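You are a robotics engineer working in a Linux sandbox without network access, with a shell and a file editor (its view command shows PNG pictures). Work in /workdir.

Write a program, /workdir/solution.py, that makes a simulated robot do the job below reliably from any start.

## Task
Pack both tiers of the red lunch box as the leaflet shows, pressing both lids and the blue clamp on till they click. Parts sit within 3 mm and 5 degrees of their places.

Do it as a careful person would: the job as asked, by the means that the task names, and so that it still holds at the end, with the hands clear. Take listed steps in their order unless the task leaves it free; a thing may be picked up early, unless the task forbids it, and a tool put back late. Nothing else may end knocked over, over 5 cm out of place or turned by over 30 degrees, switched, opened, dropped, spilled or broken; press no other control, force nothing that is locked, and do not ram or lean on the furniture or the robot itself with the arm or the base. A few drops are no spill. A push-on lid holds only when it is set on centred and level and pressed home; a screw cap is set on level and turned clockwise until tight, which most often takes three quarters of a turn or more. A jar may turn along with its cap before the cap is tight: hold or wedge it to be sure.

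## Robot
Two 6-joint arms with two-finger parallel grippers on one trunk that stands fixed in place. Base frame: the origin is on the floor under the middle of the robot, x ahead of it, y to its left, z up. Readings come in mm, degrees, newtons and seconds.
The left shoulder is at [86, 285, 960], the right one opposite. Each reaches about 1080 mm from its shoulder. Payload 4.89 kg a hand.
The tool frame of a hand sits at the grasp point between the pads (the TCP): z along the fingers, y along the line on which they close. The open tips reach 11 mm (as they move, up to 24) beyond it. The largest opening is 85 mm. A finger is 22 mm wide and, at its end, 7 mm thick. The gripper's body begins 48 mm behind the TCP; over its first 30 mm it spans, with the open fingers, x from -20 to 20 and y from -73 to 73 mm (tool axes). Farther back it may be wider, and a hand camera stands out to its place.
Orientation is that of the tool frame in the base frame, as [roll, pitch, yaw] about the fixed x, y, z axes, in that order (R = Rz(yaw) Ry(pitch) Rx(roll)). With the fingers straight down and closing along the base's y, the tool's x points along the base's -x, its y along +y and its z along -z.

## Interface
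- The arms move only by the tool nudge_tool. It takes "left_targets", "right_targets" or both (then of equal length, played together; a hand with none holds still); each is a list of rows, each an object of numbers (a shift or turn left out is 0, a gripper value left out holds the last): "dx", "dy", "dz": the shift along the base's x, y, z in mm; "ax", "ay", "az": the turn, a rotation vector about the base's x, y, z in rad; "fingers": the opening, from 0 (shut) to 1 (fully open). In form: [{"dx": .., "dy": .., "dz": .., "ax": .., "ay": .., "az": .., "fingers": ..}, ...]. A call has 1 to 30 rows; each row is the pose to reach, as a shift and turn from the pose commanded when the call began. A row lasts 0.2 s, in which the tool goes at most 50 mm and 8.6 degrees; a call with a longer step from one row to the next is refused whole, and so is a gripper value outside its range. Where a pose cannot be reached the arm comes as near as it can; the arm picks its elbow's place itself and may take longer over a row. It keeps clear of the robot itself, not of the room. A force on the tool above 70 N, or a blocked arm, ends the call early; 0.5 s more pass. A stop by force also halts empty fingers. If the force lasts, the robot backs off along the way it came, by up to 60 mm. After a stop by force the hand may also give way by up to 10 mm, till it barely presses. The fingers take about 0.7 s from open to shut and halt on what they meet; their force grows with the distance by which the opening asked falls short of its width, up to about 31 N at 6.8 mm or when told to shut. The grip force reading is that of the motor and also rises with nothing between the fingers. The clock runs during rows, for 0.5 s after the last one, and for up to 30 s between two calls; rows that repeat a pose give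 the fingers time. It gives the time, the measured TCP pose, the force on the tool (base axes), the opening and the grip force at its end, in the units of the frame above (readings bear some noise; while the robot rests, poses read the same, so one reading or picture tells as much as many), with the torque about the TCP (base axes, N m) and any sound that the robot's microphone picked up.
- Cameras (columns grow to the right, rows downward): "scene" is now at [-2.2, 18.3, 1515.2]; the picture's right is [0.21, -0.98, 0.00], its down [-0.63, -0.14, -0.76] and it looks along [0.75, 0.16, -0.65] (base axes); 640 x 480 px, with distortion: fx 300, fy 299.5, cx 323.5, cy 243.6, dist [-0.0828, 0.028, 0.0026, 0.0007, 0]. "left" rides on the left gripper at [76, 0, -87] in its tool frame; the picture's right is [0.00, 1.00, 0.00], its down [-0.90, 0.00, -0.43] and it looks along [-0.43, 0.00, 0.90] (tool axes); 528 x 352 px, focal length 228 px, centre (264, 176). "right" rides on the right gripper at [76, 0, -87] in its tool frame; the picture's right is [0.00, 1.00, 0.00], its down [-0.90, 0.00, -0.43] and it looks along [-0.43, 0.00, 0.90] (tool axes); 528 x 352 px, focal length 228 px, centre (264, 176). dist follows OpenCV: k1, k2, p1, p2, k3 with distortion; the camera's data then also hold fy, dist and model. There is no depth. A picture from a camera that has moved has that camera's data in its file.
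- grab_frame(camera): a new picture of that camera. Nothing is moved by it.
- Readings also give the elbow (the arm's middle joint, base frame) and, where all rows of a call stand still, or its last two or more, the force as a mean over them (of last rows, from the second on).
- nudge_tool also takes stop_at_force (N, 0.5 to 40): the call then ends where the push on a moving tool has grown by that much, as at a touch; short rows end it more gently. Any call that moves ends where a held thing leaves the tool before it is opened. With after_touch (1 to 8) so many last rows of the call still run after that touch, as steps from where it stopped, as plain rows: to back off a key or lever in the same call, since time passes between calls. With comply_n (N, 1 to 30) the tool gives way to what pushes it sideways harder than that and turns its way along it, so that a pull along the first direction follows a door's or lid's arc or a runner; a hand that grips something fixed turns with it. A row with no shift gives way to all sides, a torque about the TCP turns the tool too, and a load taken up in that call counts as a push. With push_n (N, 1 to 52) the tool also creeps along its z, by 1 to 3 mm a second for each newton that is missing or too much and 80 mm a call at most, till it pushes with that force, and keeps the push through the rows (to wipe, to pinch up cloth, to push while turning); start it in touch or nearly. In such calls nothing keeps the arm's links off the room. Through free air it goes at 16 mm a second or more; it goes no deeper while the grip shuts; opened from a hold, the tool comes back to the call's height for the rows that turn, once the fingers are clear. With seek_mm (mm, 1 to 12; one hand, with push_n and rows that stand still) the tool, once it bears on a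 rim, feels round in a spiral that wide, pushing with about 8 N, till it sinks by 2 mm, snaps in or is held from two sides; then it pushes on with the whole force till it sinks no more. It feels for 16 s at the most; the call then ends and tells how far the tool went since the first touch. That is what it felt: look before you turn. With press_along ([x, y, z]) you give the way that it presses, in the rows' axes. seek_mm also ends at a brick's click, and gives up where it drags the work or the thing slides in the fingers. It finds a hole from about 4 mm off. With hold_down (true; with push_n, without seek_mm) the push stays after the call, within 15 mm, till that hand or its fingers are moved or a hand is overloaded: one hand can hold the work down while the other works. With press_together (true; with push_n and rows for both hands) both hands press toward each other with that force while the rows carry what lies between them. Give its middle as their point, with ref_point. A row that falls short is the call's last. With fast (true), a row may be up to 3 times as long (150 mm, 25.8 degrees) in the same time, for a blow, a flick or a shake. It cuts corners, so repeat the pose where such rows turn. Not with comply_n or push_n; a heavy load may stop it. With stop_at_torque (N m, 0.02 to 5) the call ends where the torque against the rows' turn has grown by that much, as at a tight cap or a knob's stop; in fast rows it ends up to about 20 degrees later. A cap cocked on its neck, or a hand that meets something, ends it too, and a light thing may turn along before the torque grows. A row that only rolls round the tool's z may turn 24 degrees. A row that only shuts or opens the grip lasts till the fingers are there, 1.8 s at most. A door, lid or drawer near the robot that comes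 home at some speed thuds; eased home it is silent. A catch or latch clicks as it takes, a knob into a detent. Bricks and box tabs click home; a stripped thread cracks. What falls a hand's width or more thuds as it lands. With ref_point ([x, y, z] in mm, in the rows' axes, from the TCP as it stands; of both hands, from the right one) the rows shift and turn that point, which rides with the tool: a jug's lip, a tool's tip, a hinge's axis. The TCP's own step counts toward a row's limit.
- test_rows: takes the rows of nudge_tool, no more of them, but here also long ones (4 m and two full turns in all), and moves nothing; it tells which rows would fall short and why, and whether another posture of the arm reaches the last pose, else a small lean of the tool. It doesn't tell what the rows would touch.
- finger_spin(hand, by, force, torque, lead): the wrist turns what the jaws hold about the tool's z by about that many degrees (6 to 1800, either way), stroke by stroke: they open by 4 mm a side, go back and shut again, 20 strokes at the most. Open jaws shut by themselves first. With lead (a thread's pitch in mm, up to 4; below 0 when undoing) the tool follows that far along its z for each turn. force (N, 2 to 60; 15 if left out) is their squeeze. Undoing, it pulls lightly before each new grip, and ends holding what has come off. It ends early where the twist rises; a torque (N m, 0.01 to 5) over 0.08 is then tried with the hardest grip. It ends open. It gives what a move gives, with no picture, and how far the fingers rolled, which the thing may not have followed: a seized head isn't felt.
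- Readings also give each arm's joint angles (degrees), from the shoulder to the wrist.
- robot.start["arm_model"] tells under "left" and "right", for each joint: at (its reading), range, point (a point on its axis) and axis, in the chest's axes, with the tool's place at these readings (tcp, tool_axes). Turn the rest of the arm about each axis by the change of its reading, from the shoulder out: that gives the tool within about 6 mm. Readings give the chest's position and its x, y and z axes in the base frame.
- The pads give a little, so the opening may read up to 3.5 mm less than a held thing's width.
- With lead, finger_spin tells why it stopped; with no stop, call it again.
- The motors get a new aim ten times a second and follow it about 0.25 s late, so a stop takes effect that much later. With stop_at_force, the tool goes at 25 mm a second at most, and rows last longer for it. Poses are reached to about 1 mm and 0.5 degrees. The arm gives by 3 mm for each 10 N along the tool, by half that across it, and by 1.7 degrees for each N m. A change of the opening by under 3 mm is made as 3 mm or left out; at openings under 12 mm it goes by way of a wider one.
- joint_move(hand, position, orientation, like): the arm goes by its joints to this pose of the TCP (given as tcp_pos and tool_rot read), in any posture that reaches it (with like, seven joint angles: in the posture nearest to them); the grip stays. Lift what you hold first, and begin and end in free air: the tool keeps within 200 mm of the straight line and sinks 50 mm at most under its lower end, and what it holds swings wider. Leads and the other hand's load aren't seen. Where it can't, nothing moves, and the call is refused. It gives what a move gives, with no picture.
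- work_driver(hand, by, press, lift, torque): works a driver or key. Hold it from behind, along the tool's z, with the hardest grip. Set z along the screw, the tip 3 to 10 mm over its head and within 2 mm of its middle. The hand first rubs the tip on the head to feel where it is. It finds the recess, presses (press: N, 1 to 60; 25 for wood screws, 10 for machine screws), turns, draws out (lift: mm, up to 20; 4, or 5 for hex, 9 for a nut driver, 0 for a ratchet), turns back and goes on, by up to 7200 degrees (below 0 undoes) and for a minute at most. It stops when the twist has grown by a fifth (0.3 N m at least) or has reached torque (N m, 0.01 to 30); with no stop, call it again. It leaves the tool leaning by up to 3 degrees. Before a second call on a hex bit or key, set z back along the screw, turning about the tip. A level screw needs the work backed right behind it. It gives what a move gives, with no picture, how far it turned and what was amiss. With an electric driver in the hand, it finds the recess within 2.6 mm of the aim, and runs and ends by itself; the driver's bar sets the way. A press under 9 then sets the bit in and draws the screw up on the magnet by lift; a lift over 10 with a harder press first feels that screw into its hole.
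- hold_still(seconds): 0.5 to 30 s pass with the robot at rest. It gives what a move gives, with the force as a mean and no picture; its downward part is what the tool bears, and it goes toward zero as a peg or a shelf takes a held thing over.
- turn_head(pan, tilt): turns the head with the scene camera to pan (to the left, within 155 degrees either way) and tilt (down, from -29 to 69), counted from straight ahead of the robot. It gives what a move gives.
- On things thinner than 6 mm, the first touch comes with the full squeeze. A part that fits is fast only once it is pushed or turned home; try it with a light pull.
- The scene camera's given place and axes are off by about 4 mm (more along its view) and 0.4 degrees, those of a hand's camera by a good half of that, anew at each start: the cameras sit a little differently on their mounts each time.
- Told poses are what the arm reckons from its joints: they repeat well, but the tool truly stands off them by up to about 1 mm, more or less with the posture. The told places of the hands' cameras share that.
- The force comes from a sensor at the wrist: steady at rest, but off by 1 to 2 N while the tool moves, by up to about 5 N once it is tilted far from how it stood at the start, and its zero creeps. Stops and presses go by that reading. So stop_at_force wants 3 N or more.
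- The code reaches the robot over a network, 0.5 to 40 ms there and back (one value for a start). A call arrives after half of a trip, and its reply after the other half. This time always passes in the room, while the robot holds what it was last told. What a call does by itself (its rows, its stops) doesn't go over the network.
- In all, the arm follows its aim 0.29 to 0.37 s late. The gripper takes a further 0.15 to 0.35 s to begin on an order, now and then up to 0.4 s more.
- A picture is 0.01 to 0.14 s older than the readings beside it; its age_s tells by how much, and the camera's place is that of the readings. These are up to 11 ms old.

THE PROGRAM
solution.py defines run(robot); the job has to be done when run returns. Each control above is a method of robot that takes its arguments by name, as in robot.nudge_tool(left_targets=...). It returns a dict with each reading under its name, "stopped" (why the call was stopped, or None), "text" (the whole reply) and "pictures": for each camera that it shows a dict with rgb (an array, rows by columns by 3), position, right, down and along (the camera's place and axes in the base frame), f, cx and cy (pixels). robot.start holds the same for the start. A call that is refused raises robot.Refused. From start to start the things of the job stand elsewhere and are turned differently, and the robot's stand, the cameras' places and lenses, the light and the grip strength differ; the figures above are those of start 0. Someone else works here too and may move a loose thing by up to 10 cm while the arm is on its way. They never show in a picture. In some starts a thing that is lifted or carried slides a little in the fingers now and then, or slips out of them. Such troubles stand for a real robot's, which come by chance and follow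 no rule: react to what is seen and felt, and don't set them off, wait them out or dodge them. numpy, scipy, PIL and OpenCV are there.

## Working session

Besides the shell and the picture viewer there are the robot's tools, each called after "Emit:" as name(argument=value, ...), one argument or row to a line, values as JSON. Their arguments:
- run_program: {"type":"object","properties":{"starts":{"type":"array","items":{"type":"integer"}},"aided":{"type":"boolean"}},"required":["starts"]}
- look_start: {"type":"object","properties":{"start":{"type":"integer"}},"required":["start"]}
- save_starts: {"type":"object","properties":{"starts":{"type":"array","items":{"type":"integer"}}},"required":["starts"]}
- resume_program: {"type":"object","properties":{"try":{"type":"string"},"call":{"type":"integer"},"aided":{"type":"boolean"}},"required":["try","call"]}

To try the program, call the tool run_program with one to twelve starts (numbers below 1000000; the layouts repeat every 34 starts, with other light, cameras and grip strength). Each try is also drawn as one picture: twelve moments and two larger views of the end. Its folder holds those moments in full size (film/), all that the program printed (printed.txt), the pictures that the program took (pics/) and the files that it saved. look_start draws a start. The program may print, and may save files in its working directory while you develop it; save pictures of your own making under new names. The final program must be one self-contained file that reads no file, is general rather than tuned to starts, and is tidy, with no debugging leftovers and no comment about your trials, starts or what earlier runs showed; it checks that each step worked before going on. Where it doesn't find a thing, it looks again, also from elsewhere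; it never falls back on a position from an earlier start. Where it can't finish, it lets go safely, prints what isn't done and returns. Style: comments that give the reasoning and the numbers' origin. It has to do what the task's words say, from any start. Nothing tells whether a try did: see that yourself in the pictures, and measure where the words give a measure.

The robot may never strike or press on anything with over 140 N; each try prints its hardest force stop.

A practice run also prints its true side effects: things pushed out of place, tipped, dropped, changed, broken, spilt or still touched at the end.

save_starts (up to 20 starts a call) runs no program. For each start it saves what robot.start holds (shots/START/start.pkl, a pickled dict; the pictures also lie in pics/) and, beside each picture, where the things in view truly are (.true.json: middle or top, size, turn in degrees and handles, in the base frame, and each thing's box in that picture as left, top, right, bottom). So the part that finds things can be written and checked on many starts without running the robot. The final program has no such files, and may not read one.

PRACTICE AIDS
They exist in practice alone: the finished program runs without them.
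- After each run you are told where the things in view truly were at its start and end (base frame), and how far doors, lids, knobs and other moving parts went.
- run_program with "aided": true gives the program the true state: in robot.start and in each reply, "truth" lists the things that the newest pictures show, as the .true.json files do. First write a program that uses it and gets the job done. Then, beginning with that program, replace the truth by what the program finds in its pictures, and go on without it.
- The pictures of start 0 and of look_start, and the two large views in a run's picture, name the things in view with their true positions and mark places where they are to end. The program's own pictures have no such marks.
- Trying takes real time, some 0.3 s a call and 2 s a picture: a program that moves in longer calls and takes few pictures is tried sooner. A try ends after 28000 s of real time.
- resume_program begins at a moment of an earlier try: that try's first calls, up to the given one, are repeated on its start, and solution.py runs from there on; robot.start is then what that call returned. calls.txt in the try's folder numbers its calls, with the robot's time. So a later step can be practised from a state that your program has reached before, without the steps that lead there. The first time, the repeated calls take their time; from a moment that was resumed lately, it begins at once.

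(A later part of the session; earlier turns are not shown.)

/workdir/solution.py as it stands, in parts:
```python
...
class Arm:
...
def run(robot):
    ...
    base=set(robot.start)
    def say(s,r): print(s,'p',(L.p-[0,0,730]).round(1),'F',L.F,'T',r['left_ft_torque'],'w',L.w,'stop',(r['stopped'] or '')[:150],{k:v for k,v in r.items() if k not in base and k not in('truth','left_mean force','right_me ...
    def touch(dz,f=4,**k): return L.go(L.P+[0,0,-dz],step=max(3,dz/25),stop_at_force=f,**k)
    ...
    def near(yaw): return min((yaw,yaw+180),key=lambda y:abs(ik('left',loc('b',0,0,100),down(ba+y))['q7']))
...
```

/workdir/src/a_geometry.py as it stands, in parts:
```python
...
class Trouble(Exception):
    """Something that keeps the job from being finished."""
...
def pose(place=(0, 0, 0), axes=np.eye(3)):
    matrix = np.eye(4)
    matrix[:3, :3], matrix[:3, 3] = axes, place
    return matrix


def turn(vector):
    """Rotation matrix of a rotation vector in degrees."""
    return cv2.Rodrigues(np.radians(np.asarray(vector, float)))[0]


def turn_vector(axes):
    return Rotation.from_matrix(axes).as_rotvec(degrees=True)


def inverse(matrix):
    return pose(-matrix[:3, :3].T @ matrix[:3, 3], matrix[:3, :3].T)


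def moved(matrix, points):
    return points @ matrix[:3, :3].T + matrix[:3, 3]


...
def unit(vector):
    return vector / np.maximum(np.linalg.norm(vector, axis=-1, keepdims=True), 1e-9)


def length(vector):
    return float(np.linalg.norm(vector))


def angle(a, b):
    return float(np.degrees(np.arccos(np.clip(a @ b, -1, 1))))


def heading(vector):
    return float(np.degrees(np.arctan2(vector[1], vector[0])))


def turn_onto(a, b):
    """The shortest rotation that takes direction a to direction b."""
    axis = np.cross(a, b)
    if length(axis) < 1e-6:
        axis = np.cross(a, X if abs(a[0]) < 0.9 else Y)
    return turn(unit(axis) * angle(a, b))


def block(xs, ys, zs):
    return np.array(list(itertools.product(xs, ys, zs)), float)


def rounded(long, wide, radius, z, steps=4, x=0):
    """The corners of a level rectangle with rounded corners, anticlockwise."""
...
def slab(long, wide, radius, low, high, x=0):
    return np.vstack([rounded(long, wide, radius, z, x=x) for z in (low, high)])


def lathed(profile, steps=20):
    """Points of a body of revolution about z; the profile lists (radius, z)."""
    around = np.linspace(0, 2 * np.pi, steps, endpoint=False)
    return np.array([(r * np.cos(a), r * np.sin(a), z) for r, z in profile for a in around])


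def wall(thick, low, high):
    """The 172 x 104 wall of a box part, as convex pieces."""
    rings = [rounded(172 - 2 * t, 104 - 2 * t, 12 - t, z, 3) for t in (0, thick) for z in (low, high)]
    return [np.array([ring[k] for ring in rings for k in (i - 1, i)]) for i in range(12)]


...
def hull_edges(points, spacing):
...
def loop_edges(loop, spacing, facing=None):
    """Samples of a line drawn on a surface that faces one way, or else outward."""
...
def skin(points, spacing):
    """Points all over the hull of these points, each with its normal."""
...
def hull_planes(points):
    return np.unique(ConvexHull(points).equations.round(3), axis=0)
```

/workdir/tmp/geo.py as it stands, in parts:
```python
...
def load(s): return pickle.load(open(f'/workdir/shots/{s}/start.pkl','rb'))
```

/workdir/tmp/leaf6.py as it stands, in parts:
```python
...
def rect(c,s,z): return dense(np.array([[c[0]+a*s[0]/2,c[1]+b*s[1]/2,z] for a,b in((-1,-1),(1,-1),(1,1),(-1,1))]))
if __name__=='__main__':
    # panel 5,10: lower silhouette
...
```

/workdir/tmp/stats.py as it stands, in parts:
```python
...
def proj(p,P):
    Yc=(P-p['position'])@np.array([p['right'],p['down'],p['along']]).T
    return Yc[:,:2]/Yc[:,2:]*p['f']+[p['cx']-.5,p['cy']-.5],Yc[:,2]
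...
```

```bash
cd /workdir; cat > src/b_shapes.py <<'E'


# -------------------------------------------------------------------- shapes

class Shape:
    """A rigid part: convex solids, and the edges that a camera can see of them.

    The solids are given standing on z = 0 with their length along x; the part's own
    frame sits in their middle.  `outline` replaces the solids where their edges
    would not be the visible ones, and `lines` adds loops as (points, facing).
    """

    def __init__(self, name, colour, solids, outline=None, lines=(), form='flat'):
        self.name, self.colour, self.form = name, colour, form
        corners = np.vstack(solids)
        self.half = np.ptp(corners, axis=0) / 2
        middle = Z * self.half[2]
        self.radius = np.linalg.norm(corners - middle, axis=1).max()
        self.corners = (corners - middle)[ConvexHull(corners).vertices]
        self.outline = [points - middle for points in outline or solids]
        self.planes = [hull_planes(points - middle) for points in solids]
        spacing = float(np.clip(self.radius / 20, 1.5, 6))
        self.edges = np.vstack([hull_edges(points, spacing) for points in self.outline]
                               + [loop_edges(loop - middle, spacing, facing) for loop, facing in lines])
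        self.skin = np.vstack([skin(points - middle, 2 if self.radius < 150 else 5) for points in solids])
        self.sparse = self.skin[np.random.default_rng(0).permutation(len(self.skin))[:150]]


def lying(points, height):
    """Lays a body that was built along z down along x, its axis at this height."""
    return points[:, ::-1] + Z * height


def cushion(size, radius):
    """A block with all edges rounded."""
    fan = unit(np.array([v for v in itertools.product((0, 1), repeat=3) if any(v)], float))
    octant = np.array(size) / 2 - radius + radius * fan
    return np.vstack([octant * signs for signs in block(*[(-1, 1)] * 3)]) + Z * size[2] / 2


def ball(radius, height):
    return lathed([(radius * np.cos(a), height / 2 * (1 + np.sin(a)))
                   for a in np.radians(np.linspace(-82, 82, 11))])


def cup(name, colour):
    return Shape(name, colour, [lathed([(18.3, 0), (22.4, 27)], 24)], form='round')


# Sizes as measured with the hand cameras and by touch.
BOX = Shape('lunch box', 'red',
            wall(3, 0, 46) + [slab(166, 98, 9, 0, 4)]
            + [block((x - 2, x + 2), (52 * s, 55.5 * s), (10, 40)) for x in (-17, 17) for s in (-1, 1)],
            outline=[np.vstack([slab(172, 104, 12, 1.7, 46), rounded(169, 101, 10.5, 0)])],
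            lines=[(rounded(166, 98, 9, 46), Z)])
DIVIDER = Shape('divider', 'green',
                [block((-46.5, 46.5), (-1, 1), (0, 34))]
                + [block((46.5 * s, 48.5 * s), (-7, 7), (0, 34)) for s in (-1, 1)])
INNER_LID = Shape('white lid', 'white',
                  wall(6.5, 7, 21) + [slab(165, 97, 8.5, 0, 2.5), block((-30, 30), (-3, 3), (2.5, 15))],
                  outline=[slab(172, 104, 12, 7, 21)], lines=[(rounded(159, 91, 5.5, 21), Z)])
TIER = Shape('upper tier', 'black', wall(3, 7, 46) + [slab(158, 90, 5, 0, 9.5)],
             outline=[slab(172, 104, 12, 7, 46)])
LID = Shape('red lid', 'red',
            [slab(172, 104, 12, 7, 9.7), slab(165, 97, 8.5, 0, 7)]
            + [slab(52, 26, 8, 9.7, 21.5, x) for x in (-42.5, 42.5)],
            outline=[slab(172, 104, 12, 7, 9.7)])
CLAMP = Shape('clamp', 'blue',
              [block((-55.5, 55.5), (-14, 14), (92.5, 95)), block((-25, 25), (-4, 4), (95, 115))]
              + [block((53 * s, 55.5 * s), (-14, 14), (0, 92.5)) for s in (-1, 1)])
ROLL = Shape('rice roll', 'rice',
             [lying(np.vstack([slab(29.6, 31.8, 10, -21.2, 21.2), slab(22, 24, 7, -26, 26)]), 14.8)],
             lines=[(lying(rounded(29.6, 31.8, 10, x), 14.8), None) for x in (-9, 9)], form='long')
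TOAST = Shape('toast finger', 'toast', [block((-26, 26), (-11.4, 11.4), (0, 19.4))], form='long')
OMELETTE = Shape('omelette slice', 'yellow', [cushion((40.3, 20.3, 24.2), 5)], form='long')
SAUSAGE = Shape('sausage', 'sausage',
                [lying(lathed([(r, s * x) for r, x in ((8.8, 14.2), (7.6, 18), (4.8, 20.9), (1.5, 22))
                               for s in (-1, 1)], 16), 8.8)], form='long')
SALAD, STEW = cup('salad cup', 'salad'), cup('stew cup', 'orange')
TOMATO = Shape('tomato', 'tomato', [ball(11.9, 22)], form='round')
BROCCOLI = Shape('broccoli', 'green', [ball(11.9, 24.4)], form='round')
BOARD = Shape('board', 'wood', [slab(320, 330, 16, 0, 12)])
# An A3 sheet that leans back by 30 degrees, toward +y.
LEAFLET = Shape('leaflet', 'white',
                [block((-210, 210), (0, 1), (-148.5, 148.5)) @ turn(X * 30) + Z * 129])

# Ranges of hue, saturation and brightness, in a picture that is balanced on the
# grey table and scaled so that the table's brightness is 1.
COLOURS = {
    'table': ((-60, 300), (0, 0.13), (0.5, 1.35)),
    'white': ((-60, 300), (0, 0.2), (1.17, 9)),
    'black': ((-60, 300), (0, 0.45), (0, 0.42)),
    'red': ((-12, 10), (0.45, 1), (0.2, 9)),
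    'tomato': ((-8, 10), (0.5, 1), (0.5, 9)),
    'sausage': ((7.5, 19), (0.35, 0.78), (0.45, 9)),
    'orange': ((10, 31), (0.55, 1), (0.3, 9)),
    'wood': ((27, 44), (0.2, 0.62), (0.4, 9)),
    'yellow': ((38, 52), (0.56, 1), (0.5, 9)),
    'green': ((70, 160), (0.22, 1), (0.12, 9)),
    'blue': ((205, 245), (0.28, 1), (0.12, 9)),
}
# Colours that may be taken for one another.
LOOK_ALIKES = ({'red', 'tomato', 'sausage', 'orange'}, {'orange', 'toast', 'yellow', 'salad'},
               {'green', 'salad'}, {'white', 'black', 'rice'}, {'rice', 'salad'})


class Thing:
    """One thing on the table: a shape and where it is believed to be."""

    def __init__(self, shape, place):
        self.shape, self.pose = shape, place
        self.score = 0.0     # how well the pictures bear the pose out, 0 to 1
        self.slot = None     # its pose in the box's frame, once it has been packed

    @property
    def middle(self):
        return self.pose[:3, 3]

    @property
    def tilt(self):
        return angle(self.pose[:3, 2], Z)

    def corners(self):
        return moved(self.pose, self.shape.corners)

    def cloud(self):
        return moved(self.pose, self.shape.skin[:, :3])

    def covers(self, points, margin=0):
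        """Which points lie over its rectangular footprint."""
        local = moved(inverse(self.pose), points)
        return (np.abs(local[..., :2]) < self.shape.half[:2] + margin).all(-1)


# ------------------------------------------------------------------- gripper

CAMERA_PLACE = np.array([76.0, 0, -87])     # in the tool frame
CAMERA_SLANT = 25.5                         # of its view, from the fingers' direction


def tip_reach(opening):
    """How far the tips reach beyond the TCP: they swing on links of 57.5 mm."""
    return np.sqrt(57.5 ** 2 - (opening / 2 - 5.7) ** 2) - 33


def hand_blocks(opening):
    """The hand as blocks (x0, x1, y0, y1, z0, z1) in the tool frame, mirrored in y.
    The outline was measured from the other hand's camera."""
    gap, tip = opening / 2, tip_reach(opening)
    return np.array([
        (-11, 11, gap, gap + 7, tip - 38, tip),                   # pad
        (-7.5, 7.5, gap + 7, gap + 13.5, tip - 38, tip - 6.5),    # its backing
        (-15, 15, gap, gap + 15.5, tip - 47, tip - 38),           # knuckle
        (-14, 14, gap, gap + 24, tip - 47, tip - 42),
        (-18, 18, gap, gap + 35, tip - 62, tip - 45),             # outer link
        (-20, 20, 0, max(gap + 42, 66), -105, tip - 60),
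        (-20, 20, 0, 40, -105, -48),                              # palm
        (-39, 39, 0, 42, -200, -98),                              # body
        (-58, -30, 0, 18, -130, -83),                             # housing
        (30, 94, 0, 16, -130, -78),                               # camera on its stalk
        (-62, 62, 0, 62, -305, -180)])                            # wrist
E
cat > src/c_vision.py <<'E'


# -------------------------------------------------------------------- vision

class Camera:
    """What is learned about one hand camera during the job."""

    # How far the told mount may be off: turn (degrees), shift (mm), zoom (%).
    DOUBT = np.array([0.3, 0.3, 0.3, 2.5, 2.5, 4, 0.3])

    def __init__(self):
        self.error = np.zeros(7)
        self.balance = np.ones(3, np.float32)


class View:
    """One picture, with the camera's place and the fingers masked out."""

    def __init__(self, picture, camera, tool, opening):
        self.picture, self.camera = picture, camera
        self.rgb = picture['rgb']
        self.size = np.array(self.rgb.shape[1::-1])
        self.centre = np.array([picture['cx'], picture['cy']]) - 0.5
        self.maps = {}
        self.update()
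        self.free = self.finger_mask(tool, opening)

    def update(self):
        """Takes over the camera's present calibration."""
        told = np.array([self.picture[key] for key in ('right', 'down', 'along')], float)
        error = self.camera.error
        self.axes = turn(error[:3]) @ told
        self.eye = np.array(self.picture['position']) + error[3:6] @ told
        self.focal = self.picture['f'] * (1 + error[6] / 100)

    def project(self, points):
        local = (points - self.eye) @ self.axes.T
        return local[..., :2] / np.maximum(local[..., 2:], 1) * self.focal + self.centre

    def paint(self, canvas, points, value):
        if ((points - self.eye) @ self.axes[2]).max() > 1:
            cv2.fillConvexPoly(canvas, cv2.convexHull(self.project(points).round().astype(np.int32)), value)

    def finger_mask(self, tool, opening):
        fingers = np.zeros(self.rgb.shape[:2], np.uint8)
        for x0, x1, y0, y1, z0, z1 in hand_blocks(opening)[:7]:
            for side in (-1, 1):
                self.paint(fingers, moved(tool, block((x0, x1), (side * y0, side * y1), (z0, z1))), 1)
        # The border also covers the mount's error of a few mm.
        free = 1 - cv2.dilate(fingers, np.ones((11, 11)))
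        free[:2] = free[-2:] = free[:, :2] = free[:, -2:] = 0
        return free

    def read(self, image, pixels):
        """The image's values at these pixels, 0 outside it."""
        flat = pixels.reshape(-1, 2).astype(np.float32)
        padded = np.vstack([flat, np.zeros((-len(flat) % 512 or 512, 2), np.float32)])
        values = cv2.remap(image, padded.reshape(-1, 512, 2), None, cv2.INTER_LINEAR)
        return values.reshape(len(padded), -1)[:len(flat)].reshape(pixels.shape[:-1] + image.shape[2:])

    def greys(self):
        """The roughly neutral pixels where the table's middle may be."""
        grid = block(np.arange(590, 980, 5), np.arange(-480, 620, 5), [TABLE_GUESS])
        pixels = self.project(grid)
        colours = self.read(self.rgb, pixels[self.read(self.free, pixels) > 0]).astype(float)
        return colours[(np.ptp(colours, axis=1) < 0.22 * colours.max(1)) & (colours.mean(1) > 60)]

    @functools.cached_property
    def level(self):
        """The table's brightness here: the exposure changes from picture to picture."""
        greys = self.greys()
        usual = 125.0
        return float(np.clip(np.percentile(greys.mean(1), 55), 80, 170)) if len(greys) > 60 else usual

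    def balanced(self):
        return self.rgb.astype(np.float32) / (self.camera.balance * np.float32(self.level))

    @functools.cached_property
    def contrast(self):
        """Brightness, red-green and yellow-blue.  Brightness counts less, since
        shadows have edges too; the root evens out dark and bright regions."""
        r, g, b = np.sqrt(self.balanced() + 0.1).transpose(2, 0, 1) * 260
        return np.dstack([(r + g + b) / 4.5, r - g, (r + g) / 2 - b])

    def colour(self, name):
        """How much each pixel looks like this colour, 0 to 255."""
        if name not in self.maps:
            self.maps[name] = (255 * cv2.GaussianBlur(self.classify(name).astype(np.float32), (0, 0), 0.8)
                               ).astype(np.uint8)
        return self.maps[name]

    def classify(self, name):
        smooth = cv2.GaussianBlur(self.balanced(), (0, 0), 0.7)
        hue, saturation, value = cv2.split(cv2.cvtColor(smooth, cv2.COLOR_RGB2HSV))
        hue = (hue + 60) % 360 - 60

        def within(colour):
            return np.logical_and.reduce([(low <= channel) & (channel <= high) for channel, (low, high)
                                          in zip((hue, saturation, value), COLOURS[colour])])

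        def closed(mask, size):
            return cv2.morphologyEx(mask.astype(np.uint8), cv2.MORPH_CLOSE, disc(size))

        if name in COLOURS:
            return within(name)
        if name == 'rice':
            return closed(within('white') | within('black'), 5)
        if name == 'salad':
            return closed(within('green'), 21)
        # Toast has the board's colour, but a redder crust with pale seeds on it.
        blue = smooth[..., 2]
        seeds = within('wood') & (blue - cv2.morphologyEx(blue, cv2.MORPH_OPEN, disc(7)) > 0.09)
        crust = (26 < hue) & (hue < 33.8) & (saturation > 0.47) & (saturation < 0.75) & (value > 0.8)
        crust = closed(seeds | crust, 7)
        return crust if name == 'crust' else np.maximum(crust, within('wood'))


def disc(size):
    return cv2.getStructuringElement(cv2.MORPH_ELLIPSE, (size, size))


def hidden(points, eye, things):
    """Which of the points some thing hides from the eye."""
    result = np.zeros(len(points), bool)
    if not len(points):
        return result
    middle = points.mean(0)
    spread = np.linalg.norm(points - middle, axis=1).max()
    for thing in things:
        along = np.clip((thing.middle - eye) @ (middle - eye) / length(middle - eye) ** 2, 0, 1)
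        if length(eye + along * (middle - eye) - thing.middle) > thing.shape.radius + spread:
            continue
        local = inverse(thing.pose)
        planes = np.vstack(thing.shape.planes)
        starts = np.cumsum([0] + [len(p) for p in thing.shape.planes[:-1]])
        # The solids are shrunk a little so that they do not hide their own surface.
        at_eye = planes[:, :3] @ moved(local, eye) + planes[:, 3] + 0.4
        at_point = moved(local, points) @ planes[:, :3].T + planes[:, 3] + 0.4
        slope = at_eye - at_point
        crossing = at_eye / np.where(np.abs(slope) < 1e-9, 1e-9, slope)
        enter = np.maximum.reduceat(np.where(slope >= 0, crossing, 0), starts, axis=1)
        leave = np.minimum.reduceat(np.where(slope < 0, crossing, 1), starts, axis=1)
        result |= (enter < leave).any(1)
    return result


def seen_edges(thing, view, others):
    """The thing's edge samples that show in the view: places, pixels, the edges'
    normals in the picture (outward on the outline), spacing, and which are outline."""
    edges, axes = thing.shape.edges, thing.pose[:3, :3]
    sight = unit(moved(inverse(thing.pose), view.eye) - edges[:, :3])
    facing = np.stack([(sight * edges[:, k:k + 3]).sum(1) for k in (6, 9)])
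    outline = facing[0] * facing[1] < 0
    keep = outline | ((facing.min(0) > 0.15) & (edges[:, 12] > 0))
    edges, outline = edges[keep], outline[keep]
    points = moved(thing.pose, edges[:, :3])
    pixels = view.project(points)
    keep = view.read(view.free, pixels) > 0
    keep[keep] = ~hidden(points[keep], view.eye, others + [thing] * (len(thing.shape.planes) > 1))
    edges, outline, points, pixels = edges[keep], outline[keep], points[keep], pixels[keep]
    along = view.project(points + edges[:, 3:6] @ axes.T) - pixels
    normals = unit(along)[:, ::-1] * (1, -1)
    outward = view.project(points + (edges[:, 6:9] + edges[:, 9:12]) @ axes.T) - pixels
    normals *= np.where((normals * outward).sum(1) < 0, -1, 1)[:, None]
    return points, pixels, normals, np.linalg.norm(along, axis=1), outline


def match_edges(view, colour, pixels, normals, outline, reach):
    """For each sample, how far along its normal the picture's edge is, and how clear."""
    step = 0.5 if reach < 4 else 1.0
    offsets = np.arange(-reach - 1, reach + 1.01, step)
    across = pixels[:, None] + offsets[:, None] * normals[:, None]
    aside = (normals[:, ::-1] * (1, -1))[:, None]
    profile = view.read(view.contrast, np.stack([across - aside, across, across + aside])).mean(0)
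    strength = np.linalg.norm(profile[:, 2:] - profile[:, :-2], axis=2) / (2 * step)
    if reach > 2:
        # From afar, the right edge is the one where the thing's colour ends.
        mask = view.read(view.colour(colour), across) / 255
        strength = np.minimum(strength, 15 + strength / 4)
        strength += 50 * np.maximum(mask[:, :-2] - mask[:, 2:], 0) * outline[:, None] / (2 * step)
    offsets = offsets[1:-1]
    peak = (strength[:, 1:-1] >= strength[:, :-2]) & (strength[:, 1:-1] >= strength[:, 2:])
    best = np.argmax((strength * np.exp(-(offsets / reach) ** 2))[:, 1:-1] * peak, axis=1)
    rows = np.arange(len(pixels))
    before, at, after = (strength[rows, best + k] for k in range(3))
    found = peak[rows, best]
    refined = offsets[best + 1] + found * step * (before - after) / np.minimum(2 * (before - 2 * at + after), -1e-6)
    return refined, found * np.clip((at - 2) / 8, 0, 1)


def leeway(shift, twist, axes=np.eye(3)):
    """Information matrix of a pose that may be off by so many mm and degrees along
    and about the axes."""
    matrix = np.zeros((6, 6))
    for k, doubt in ((0, shift), (3, twist)):
        matrix[k:k + 3, k:k + 3] = axes @ np.diag(np.ones(3) / np.square(doubt)) @ axes.T
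    return matrix


LOOSE = leeway(20, 20)
RESTING = leeway((30, 30, 0.03), (0.02, 0.02, 30))


def fit(things, views, priors, others=(), reaches=(7, 5, 3, 2, 1.5), cameras=()):
    """Moves the things until their edges lie on those in the views, searching ever
    more narrowly (reaches, in pixels).  Each prior holds a thing near where it was.
    The errors of the given cameras are found along with the poses."""
    starts = [thing.pose for thing in things]
    size = 6 * len(things) + 7 * len(cameras)
    for reach in reaches:
        information, pull, groups = np.zeros((size, size)), np.zeros(size), []
        for i, (thing, start, prior) in enumerate(zip(things, starts, priors)):
            own = np.arange(6 * i, 6 * i + 6)
            information[np.ix_(own, own)] = prior + LOOSE
            pull[own] = prior @ np.r_[start[:3, 3] - thing.middle, turn_vector(start[:3, :3] @ thing.pose[:3, :3].T)]
            rest = [other for other in (*others, *things) if other is not thing]
            for view in views:
                points, pixels, normals, spacing, outline = seen_edges(thing, view, rest)
                if len(points) < 6:
                    continue
                miss, clear = match_edges(view, thing.shape.colour, pixels, normals, outline, reach)
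                local = (points - view.eye) @ view.axes.T
                gain = np.c_[normals, -(normals * local[:, :2]).sum(1) / local[:, 2]] * view.focal / local[:, 2:]
                world = gain @ view.axes
                slopes, columns = [world, np.radians(np.cross(points - thing.middle, world))], own
                if view.camera in cameras:
                    slopes += [np.radians(np.cross(local, gain)), -gain,
                               (normals * (pixels - view.centre)).sum(1, keepdims=True) / 100]
                    columns = np.r_[own, 6 * len(things) + 7 * cameras.index(view.camera) + np.arange(7)]
                groups.append((columns, np.hstack(slopes), miss, clear * np.minimum(spacing, 1.5)))
        for i, camera in enumerate(cameras):
            own = 6 * len(things) + 7 * i + np.arange(7)
            information[own, own] = Camera.DOUBT ** -2.0
            pull[own] = -camera.error * Camera.DOUBT ** -2.0
        change = np.zeros(size)
        for scale in (reach / 2, reach / 3, reach / 4):
            matrix, vector = information.copy(), pull.copy()
            for columns, slopes, miss, weight in groups:
                robust = weight / (1 + ((miss - slopes @ change[columns]) / scale) ** 2) / max(scale, 1) ** 2
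                matrix[np.ix_(columns, columns)] += slopes.T @ (slopes * robust[:, None])
                vector[columns] += slopes.T @ (miss * robust)
            change = np.linalg.solve(matrix, vector)
        for i, thing in enumerate(things):
            step = change[6 * i:6 * i + 6]
            thing.pose = pose(thing.middle + step[:3], turn(step[3:]) @ thing.pose[:3, :3])
        for i, camera in enumerate(cameras):
            camera.error = camera.error + change[6 * len(things) + 7 * i:][:7]
        for view in views if cameras else ():
            view.update()


def seen_skin(thing, view, others, samples):
    """The pixels of those skin samples that face the view and are not hidden."""
    points = moved(thing.pose, samples[:, :3])
    pixels = view.project(points)
    facing = (unit(view.eye - points) * (samples[:, 3:] @ thing.pose[:3, :3].T)).sum(1)
    keep = (facing > 0.3) & (view.read(view.free, pixels) > 0)
    keep[keep] = ~hidden(points[keep], view.eye, list(others) + [thing] * (len(thing.shape.planes) > 1))
    return pixels[keep]


def support(thing, views, others):
    """How well the views bear out the thing's pose, 0 to 1: the share of its edges
    that are there, times a factor for its colour."""
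    edges, colours, count = 0.0, [np.zeros(1)], 5.0
    for view in views:
        points, pixels, normals, spacing, outline = seen_edges(thing, view, list(others))
        if len(points) >= 6:
            miss, clear = match_edges(view, thing.shape.colour, pixels, normals, outline, 2)
            edges += (np.sqrt(clear) / (1 + (miss / 0.8) ** 2)) @ spacing
            count += spacing.sum()
            colours.append(view.read(view.colour(thing.shape.colour),
                                     seen_skin(thing, view, others, thing.shape.sparse)) / 255)
    return edges / count * min(1.0, 0.2 + 1.4 * np.concatenate(colours).mean())
E
cat > src/z.py <<'E'
TABLE_GUESS = 730.0
E
cat > dev/data.py <<'E'
import sys,pickle,glob,time,cv2,numpy as np
import os
src=''.join(open(f).read() for f in sorted(glob.glob('/workdir/src/*.py')))
open('/workdir/dev/sol.py','w').write(src)
from sol import *
import sol
def mkview(f,cam):
    p=pickle.load(open(f,'rb')); v=View(p,cam,pose(p['tcp'],p['R']),p['w']); v.name=os.path.basename(f)[:-4]; return v
def survey(s):
    cams={k:Camera() for k in ('left','right')}; vs=[]
    for k in cams:
        l=[mkview(f'/workdir/runs/008_start{s}/sv_{k}_{i}.pkl',cams[k]) for i in range(10)]
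        g=np.vstack([v.greys() for v in l]); cams[k].balance=np.median(g/g.mean(1,keepdims=True),0).astype(np.float32); vs+=l
    return cams,vs,pickle.load(open(f'/workdir/runs/008_start{s}/scene.pkl','rb'))['truth']
def draw(v,things,S=2,others=None):
    im=cv2.resize((255*(v.rgb/255.)**.75).astype(np.uint8),None,fx=S,fy=S,interpolation=cv2.INTER_CUBIC)
    for t in things:
        for u in seen_edges(t,v,[o for o in (things if others is None else others) if o is not t])[1]:
            cv2.circle(im,tuple((((u+.5)*S-.5)*16).astype(int)),10,(0,255,255),-1,cv2.LINE_AA,4)
    return im
def crop(v,t,things,size=200,margin=1.25):
    c=v.project(t.middle); h=t.shape.radius*margin*v.focal/((t.middle-v.eye)@v.axes[2])+3; S=size/2/h
    A=np.array([[S,0,size/2-c[0]*S],[0,S,size/2-c[1]*S]]); im=cv2.warpAffine((255*(v.rgb/255.)**.75).astype(np.uint8),A,(size,size),flags=cv2.INTER_CUBIC)
    for u in seen_edges(t,v,[o for o in things if o is not t])[1]: cv2.circle(im,tuple(((u*S+A[:,2])*16).astype(int)),10,(0,255,255),-1,cv2.LINE_AA,4)
    return im
def sheet(ims,cols,out='/workdir/tmp/a.png'):
    ims=list(ims)
    while len(ims)%cols: ims.append(ims[0]*0)
    cv2.imwrite(out,np.vstack([np.hstack(ims[i:i+cols]) for i in range(0,len(ims),cols)])[:,:,::-1])
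E
cd dev; cat > t1.py <<'E'
from data import *
ims=[]
for s,i in ((38,14),(40,12),(35,13),(37,4)):
    cams,vs,T=survey(s); v=vs[i]
    im=v.rgb.copy(); im[v.free==0]//=2; im[v.free==0,2]+=80
    ims+=[im,np.dstack([v.colour('crust'),v.colour('yellow'),v.colour('rice')]),np.dstack([v.colour('tomato'),v.colour('sausage')//2+v.colour('salad')//2,v.colour('orange')])]
sheet(ims,3)
E
time python t1.py
```

```text
real	0m1.894s
user	0m1.988s
sys	0m0.080s
```

View /workdir/tmp/a.png

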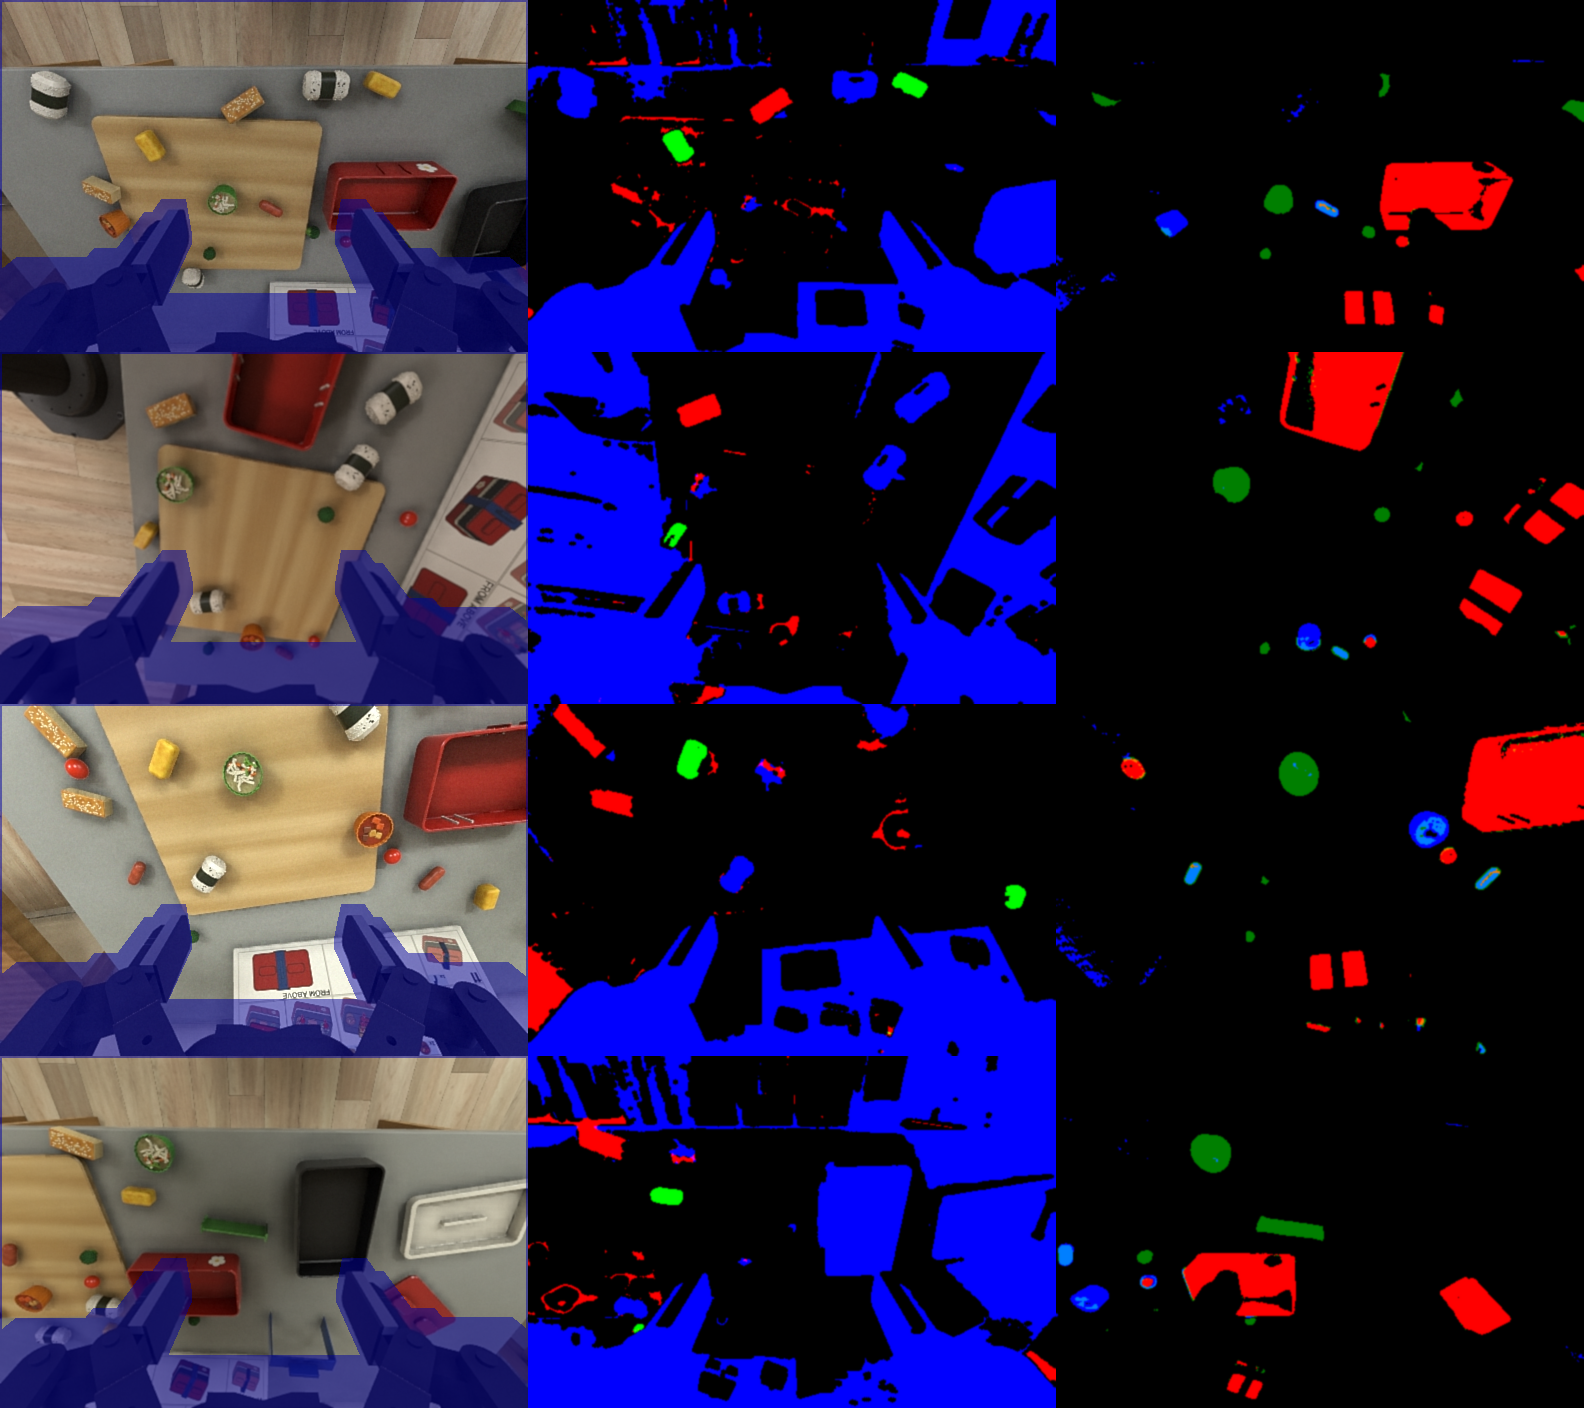

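```bash
cd /workdir; rm src/z.py; cat > src/d_table.py <<'E'


# -------------------------------------------------------- what is on the table

TABLE_GUESS = 730.0     # aims the first pictures; the height is then felt with a finger
CELL = 4.0              # of the maps of the table
MAP = block(np.arange(440, 1240, CELL), np.arange(-800, 840, CELL), [0]).reshape(200, -1, 3)
STOCK = ((BOX, 1), (LID, 1), (TIER, 1), (INNER_LID, 1), (CLAMP, 1), (DIVIDER, 1), (SALAD, 1), (STEW, 1),
         (OMELETTE, 2), (TOAST, 2), (ROLL, 3), (TOMATO, 2), (SAUSAGE, 2), (BROCCOLI, 2))
FOUND = 0.3             # the least support of a thing that is really there


def orientations(shape, fallen):
    """The ways in which such a part may lie, coarsely; symmetric ones only once."""
    if shape in (TOMATO, BROCCOLI):
        return [np.eye(3)]
    if shape.form == 'round':
        return [np.eye(3)] + [turn(Z * a) @ turn(X * b) for a in range(0, 360, 20) for b in (15, 30, 50, 99)]
    if shape.form == 'long':
        rolls = [0] if shape is SAUSAGE else range(0, 180, 15)
        leans = [turn(Y * b) @ turn(X * c) for b in (-30, -15, 0, 15, 30) for c in rolls] + [turn(Y * 90)]
        return [turn(Z * a) @ lean for a in range(0, 180, 12) for lean in leans]
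    leans = [np.eye(3)]
    if fallen:
        leans += [turn(axis * b) for axis in (X, Y) for b in (-25, -12, 12, 25)]
        leans += [turn(X * b) for b in (-90, 90, 180)]
    return [turn(Z * a) @ lean for a in range(0, 180, 6) for lean in leans]


def mismatch(shape, a, b):
    """The angle between two orientations, leaving aside what looks the same."""
    if shape.form == 'round':
        return angle(a[:3, 2], b[:3, 2])
    if shape is SAUSAGE:
        return 90 - abs(90 - angle(a[:3, 0], b[:3, 0]))
    agreement = (a[:3, :3] * b[:3, :3]).sum(0)
    flips = np.array([(1, 1, 1), (-1, -1, 1), (1, -1, -1), (-1, 1, -1)])[:4 if shape.form == 'long' else 2]
    return float(np.degrees(np.arccos(np.clip(((flips @ agreement).max() - 1) / 2, -1, 1))))


def squared(axes):
    """The nearest orientation with one of the part's own axes upright."""
    k = np.argmax(np.abs(axes[2]))
    return turn_onto(axes[:, k] * np.sign(axes[2, k]), Z) @ axes


class Table:
    """The table and all things on it, as learned from pictures."""

    def __init__(self):
        self.height = TABLE_GUESS
        self.inside = None      # map: distance from the table's edge
        self.board = None
        self.things = []

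    def of(self, shape):
        return [thing for thing in self.things if thing.shape is shape]

    def without(self, *things):
        return [thing for thing in self.things if thing not in things]

    def ground(self, points):
        """The height of the table or the board under the points."""
        return self.height + 2 * BOARD.half[2] * (self.board.covers(points) if self.board else 0 * points[..., 0])

    def floor_under(self, thing):
        """The highest level surface under a thing's middle."""
        levels = [float(self.ground(thing.middle))]
        for shape, floor in FLOORS.items():
            for other in self.of(shape):
                level = other.middle[2] - shape.half[2] + floor
                if other is not thing and other.covers(thing.middle) and level < thing.middle[2]:
                    levels.append(level)
        return max(levels)

    # ---- searching

    @staticmethod
    def evidence(view, shape, others):
        """Per pixel, how much it looks like the shape and whether it counts at all:
        known things of a similar colour say nothing about what is behind them."""
        value = view.colour(shape.colour)
        alike = {shape.colour}.union(*[group for group in LOOK_ALIKES if shape.colour in group])
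        label = np.zeros_like(value)
        for other in sorted(others, key=lambda thing: thing.corners()[:, 2].min()):
            known = other.shape is LEAFLET or other.shape.colour in alike or shape is BOARD
            for points in other.shape.outline:
                view.paint(label, moved(other.pose, points), 2 if known else int(other.shape is BOARD))
        label = cv2.dilate(label, disc(3))
        if shape is TOAST:
            value = np.where(label == 1, np.maximum(view.colour('crust'), value // 4), value)
        weight = view.free * (label < 2)
        return np.dstack([value / np.float32(255) * weight, weight]).astype(np.float32)

    @staticmethod
    def votes(points, views, images):
        """The share of views in which each point has the colour; near views count more."""
        total = 0
        for view, image in zip(views, images):
            nearness = 300 ** 2 / ((points - view.eye) ** 2).sum(-1, keepdims=True)
            total = total + view.read(image, view.project(points)) * nearness
        return total[..., 0] / (total[..., 1] + 0.15)

    def candidates(self, shape, views, images, near, radius, level=None):
        """Spots on the table where there is a patch of the shape's colour and size."""
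        allowed = (self.inside > 0) & (np.linalg.norm(MAP[..., :2] - near[:2], axis=2) < radius + shape.radius)
        points = MAP[allowed]
        points[:, 2] = (self.ground(points) if level is None else level) + shape.half[2] * 1.2
        votes = np.zeros(allowed.shape)
        votes[allowed] = self.votes(points, views, images)
        if shape is TOAST:
            votes = np.maximum(votes - 0.25 * self.board.covers(MAP, 12), 0)
        votes = ndimage.gaussian_filter(votes, 0.5 * np.sqrt(shape.half[0] * shape.half[1]) / CELL)
        peaks = (votes == ndimage.maximum_filter(votes, int(1.6 * shape.half[:2].mean() / CELL) | 1))
        peaks &= (votes > max(0.02, 0.3 * votes.max())) & allowed
        spots = MAP[peaks][np.argsort(-votes[peaks])]
        spots[:, 2] = (self.ground(spots) if level is None else level) + shape.half[2]
        return spots

    def rough_poses(self, shape, views, images, spot, fallen):
        """The poses near a spot that best keep the shape within its colour in all views."""
        cell = float(np.clip(shape.radius / 22, 1.5, 4))
        span = np.array([1.3 * shape.radius + 12] * 2 + [shape.radius + 12 if fallen else shape.half[2] + 16])
        count = (2 * span / cell).astype(int)
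        grid = self.votes(np.indices(count).transpose(1, 2, 3, 0) * cell + spot - span, views, images)
        axes = np.array(orientations(shape, fallen))
        points = shape.sparse[:60 if len(axes) > 400 else 150, :3] @ axes.transpose(0, 2, 1)
        places = np.tile(spot, (len(axes), 1))
        steps = block((-1, 0, 1), (-1, 0, 1), (-1, 0, 1) if fallen else (0,))
        for stride in (4, 2, 1, 1):
            trials = places[:, None] + steps * stride * cell
            cloud = trials[:, :, None] + points[:, None]
            sunk = (self.ground(cloud) - cloud[..., 2]).max(-1)
            lift = np.maximum(sunk, 0) if fallen else sunk
            cloud[..., 2] += lift[..., None]
            trials[..., 2] += lift
            index = np.clip(((cloud - spot + span) / cell + 0.5).astype(int), 0, count - 1)
            merit = grid[index[..., 0], index[..., 1], index[..., 2]].mean(-1)
            places, merit = trials[np.arange(len(axes)), merit.argmax(1)], merit.max(1)
            keep = np.argsort(-merit)[:max(60, len(axes) // 2)]
            axes, points, places = axes[keep], points[keep], places[keep]
        poses = []
        for candidate in map(pose, places, axes):
            if len(poses) < 6 and all(mismatch(shape, candidate, other) > 20 for other in poses):
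                poses.append(candidate)
        return poses

    def settled(self, thing):
        """The nearest pose in which the thing lies flat on what is under it."""
        axes = np.eye(3) if thing.shape.form == 'round' else squared(thing.pose[:3, :3])
        depth = (thing.shape.corners @ axes[2]).min()
        return pose(np.r_[thing.middle[:2], self.floor_under(thing) - depth], axes)

    def refine(self, thing, views, others, starts):
        """Fits the thing from each of the poses and keeps the best.  Lying flat is
        likelier than leaning, and can be measured better, so it gets a bonus."""
        results = []

        def attempt(start, prior, reaches):
            thing.pose = start
            fit([thing], views, [prior], others, reaches)
            sunk = (self.ground(thing.cloud()) - thing.cloud()[:, 2]).max()
            score = support(thing, views, others)
            merit = score * (1.08 if prior is RESTING else 1) / (1 + max(sunk - 1.5, 0) / 8)
            results.append((merit, score, thing.pose))

        for start in starts:
            attempt(start, leeway(6, 12), (6, 4, 3, 2, 1.5))
        thing.pose = max(results, key=lambda result: result[0])[2]
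        flat = self.settled(thing)
        for roll in (0, 90) if thing.shape in (ROLL, OMELETTE, TOAST) else (0,):
            thing.pose = flat @ pose(axes=turn(X * roll))
            attempt(self.settled(thing), RESTING, (5, 3, 2, 1.5))
        _, thing.score, thing.pose = max(results, key=lambda result: result[0])

    def search(self, shape, views, others, count=1, near=np.zeros(3), radius=1e4, fallen=False, level=None):
        """Up to `count` things of this shape within a radius, the surest first."""
        images = [self.evidence(view, shape, others) for view in views]
        found = []
        for spot in self.candidates(shape, views, images, near, radius, level)[:count + 2]:
            best = sorted((k for k, view in enumerate(views) if view.read(view.free, view.project(spot)) > 0),
                          key=lambda k: length(views[k].eye - spot))[:6]
            if not best:
                continue
            close = [views[k] for k in best]
            starts = self.rough_poses(shape, close, [images[k] for k in best], spot, fallen or shape.form != 'flat')
            thing = Thing(shape, starts[0])
            self.refine(thing, close, others, starts)
            found.append(thing)
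            if sum(thing.score > 0.6 for thing in found) >= count:
                break
        kept = []
        for thing in sorted(found, key=lambda thing: -thing.score):
            if thing.score > FOUND and all(length(thing.middle - other.middle) > 1.5 * shape.half.min() + 3
                                           for other in kept + others if other.shape.form == shape.form):
                kept.append(thing)
        return kept[:count]

    # ---- the first survey

    def patch(self, colour, views, height, allowed):
        """The largest patch of a colour on a level plane, as a rectangle on the map."""
        images = [np.dstack([view.colour(colour) / 255 * view.free, view.free]).astype(np.float32) for view in views]
        mask = (self.votes(MAP + Z * height, views, images) > 0.55) & allowed
        labels, count = ndimage.label(ndimage.binary_opening(mask, iterations=3))
        if not count:
            raise Trouble(f'nothing of the colour "{colour}" is in view')
        return labels == 1 + np.argmax(np.bincount(labels.ravel())[1:])

    def find_furniture(self, views):
        """Finds the table's edges, the board and the leaflet."""
        top = np.zeros(MAP.shape[:2], np.uint8)
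        bare = np.argwhere(self.patch('table', views, self.height, True))
        cv2.fillConvexPoly(top, cv2.convexHull(bare[:, ::-1].astype(np.int32)), 1)
        self.inside = ndimage.distance_transform_edt(np.pad(top, 1))[1:-1, 1:-1] * CELL

        wood = MAP[self.patch('wood', views, self.height + 12, self.inside > 8)]
        middle, _, yaw = cv2.minAreaRect(wood[:, :2].astype(np.float32))
        self.board = self.best_resting(BOARD, views, [pose((*middle, self.height + 6), turn(Z * (yaw + a)))
                                                      for a in (0, 90)])

        # The leaflet stands at the back and faces the robot: try all places there.
        white = [np.dstack([(view.colour('white') / 255 - view.colour('table') / 255) * view.free, view.free])
                 .astype(np.float32) for view in views]
        sheet = block(np.arange(-200, 201, 25), [0], (-142, -120, -90)) @ turn(X * 30)
        starts = [pose((x, y, self.height + LEAFLET.half[2]), turn(Z * (yaw - 90)))
                  for x in range(980, 1200, 8) for y in range(-300, 301, 12) for yaw in (-8, -4, 0, 4, 8)]
        merit = self.votes(np.array([moved(start, sheet) for start in starts]), views, white).mean(1)
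        self.things = [self.board, self.best_resting(LEAFLET, views, [starts[np.argmax(merit)]])]

    @staticmethod
    def best_resting(shape, views, starts):
        things = [Thing(shape, start) for start in starts]
        for thing in things:
            fit([thing], views, [RESTING], reaches=(12, 8, 5, 3, 2))
            thing.score = support(thing, views, [])
        return max(things, key=lambda thing: thing.score)

    def find_stock(self, views):
        """Looks for all parts that are still missing; returns the names of those not found."""
        missing = []
        for shape, count in STOCK:
            for fallen in (False, True) if shape.form == 'flat' else (True,):
                if len(self.of(shape)) < count:
                    self.things += self.search(shape, views, self.things, count - len(self.of(shape)), fallen=fallen)
            missing += [shape.name] * (count - len(self.of(shape)))
        return missing

    def calibrate(self, views, cameras):
        """Finds the cameras' mounting errors from all things in all views together."""
        things = [thing for thing in self.things if thing.shape is not LEAFLET]
        priors = []
        for thing in things:
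            flat = self.settled(thing)
            resting = mismatch(thing.shape, flat, thing.pose) < 0.5
            thing.pose = flat if resting else thing.pose
            priors.append(RESTING if resting else leeway(4, 6))
        fit(things, views, priors, self.of(LEAFLET), (4, 3, 2, 1.5), cameras)


# The heights of the floors over the bottoms of these parts.
FLOORS = {BOX: 4.0, INNER_LID: 2.5, TIER: 9.5}
E
cd dev; cat > t2.py <<'E'
from data import *
NAME={'lunch box':BOX,'box divider':DIVIDER,'side dish tier':TIER,'rice roll':ROLL,'sesame toast finger':TOAST,'salad cup':SALAD,'stew cup':STEW,'omelette slice':OMELETTE,'small sausage':SAUSAGE,'cherry tomato':TOMATO,'broccoli floret':BROCCOLI}
def report(W,T):
    o=[]
    for t in T:
        sh=NAME[t['name']]; c=W.of(sh)
        if not c: o.append(t['name']+' NONE'); continue
        b=min(c,key=lambda k:length(k.middle-t['centre'])); d=b.middle-t['centre']
        y=t['yaw']+(90 if sh in(ROLL,TOAST,DIVIDER) else 0); dy=(heading(b.pose[:3,0])-y+90)%180-90 if sh.form!='round' else 0
        tl=min(b.tilt,180-b.tilt); tt=min(t['tilt'],180-t['tilt'])
        bad=length(d)>3 or (abs(dy)>4 and tt in(0,90)) or (abs(tl-tt)>8 and sh not in(SAUSAGE,TOMATO))
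        if bad: o.append(f"{sh.name} d{d.round(1)} yaw{dy:.0f} tilt{tl:.0f}/{tt} s{b.score:.2f}")
    return o
if __name__=='__main__':
  for s in map(int,sys.argv[1:]):
    t0=time.time(); cams,vs,T=survey(s); W=Table(); W.find_furniture(vs); t1=time.time()
    W.calibrate(vs,list(cams.values()))
    miss=W.find_stock(vs); t2=time.time(); W.calibrate(vs,list(cams.values()))
    print(s,'t',round(t1-t0),round(t2-t1),round(time.time()-t2),'missing',miss,'leaf',W.things[1].middle.round(),round(heading(W.things[1].pose[:3,0])),[c.error.round(1).tolist() for c in cams.values()])
    print('  scores',' '.join(f'{t.shape.name[:3]}{t.score:.2f}'.replace('0.','') for t in W.things)); print('  ',report(W,T))
    pickle.dump(([(t.shape.name,t.pose) for t in W.things],[c.error for c in cams.values()],W.inside),open(f'/workdir/tmp/w{s}.pkl','wb'))
  sheet([draw(vs[i],W.things,1.6) for i in (1,3,13,14)],2)
E
time python t2.py 38
```

```text
38 t 2 13 1 missing ['rice roll', 'rice roll'] leaf [1151.   96.  859.] -88 [[0.0, -0.2, -0.1, 0.2, 2.1, 1.9, 0.0], [-0.0, 0.1, -0.1, -2.4, 1.8, 2.7, 0.1]]
  scores boa34 lea19 lun54 red59 upp54 whi48 cla45 div47 sal53 ste30 ome52 ome42 toa54 toa53 ric52 tom40 tom40 sau66 sau56 bro52 bro43
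   ['rice roll d[ 365.5 -222.     6.8] yaw-89 tilt27/0 s0.52', 'rice roll d[355.5 127.    6.8] yaw30 tilt27/0 s0.52', 'toast finger d[ 1.5 -0.8  2.9] yaw-2 tilt83/17 s0.53', 'stew cup d[ 0.3 -3.7  5.5] yaw0 tilt0/29 s0.30', 'omelette slice d[-0.1 -1.1 -1.8] yaw-0 tilt90/0 s0.52']
real	0m16.665s
user	0m16.291s
sys	0m0.725s
```

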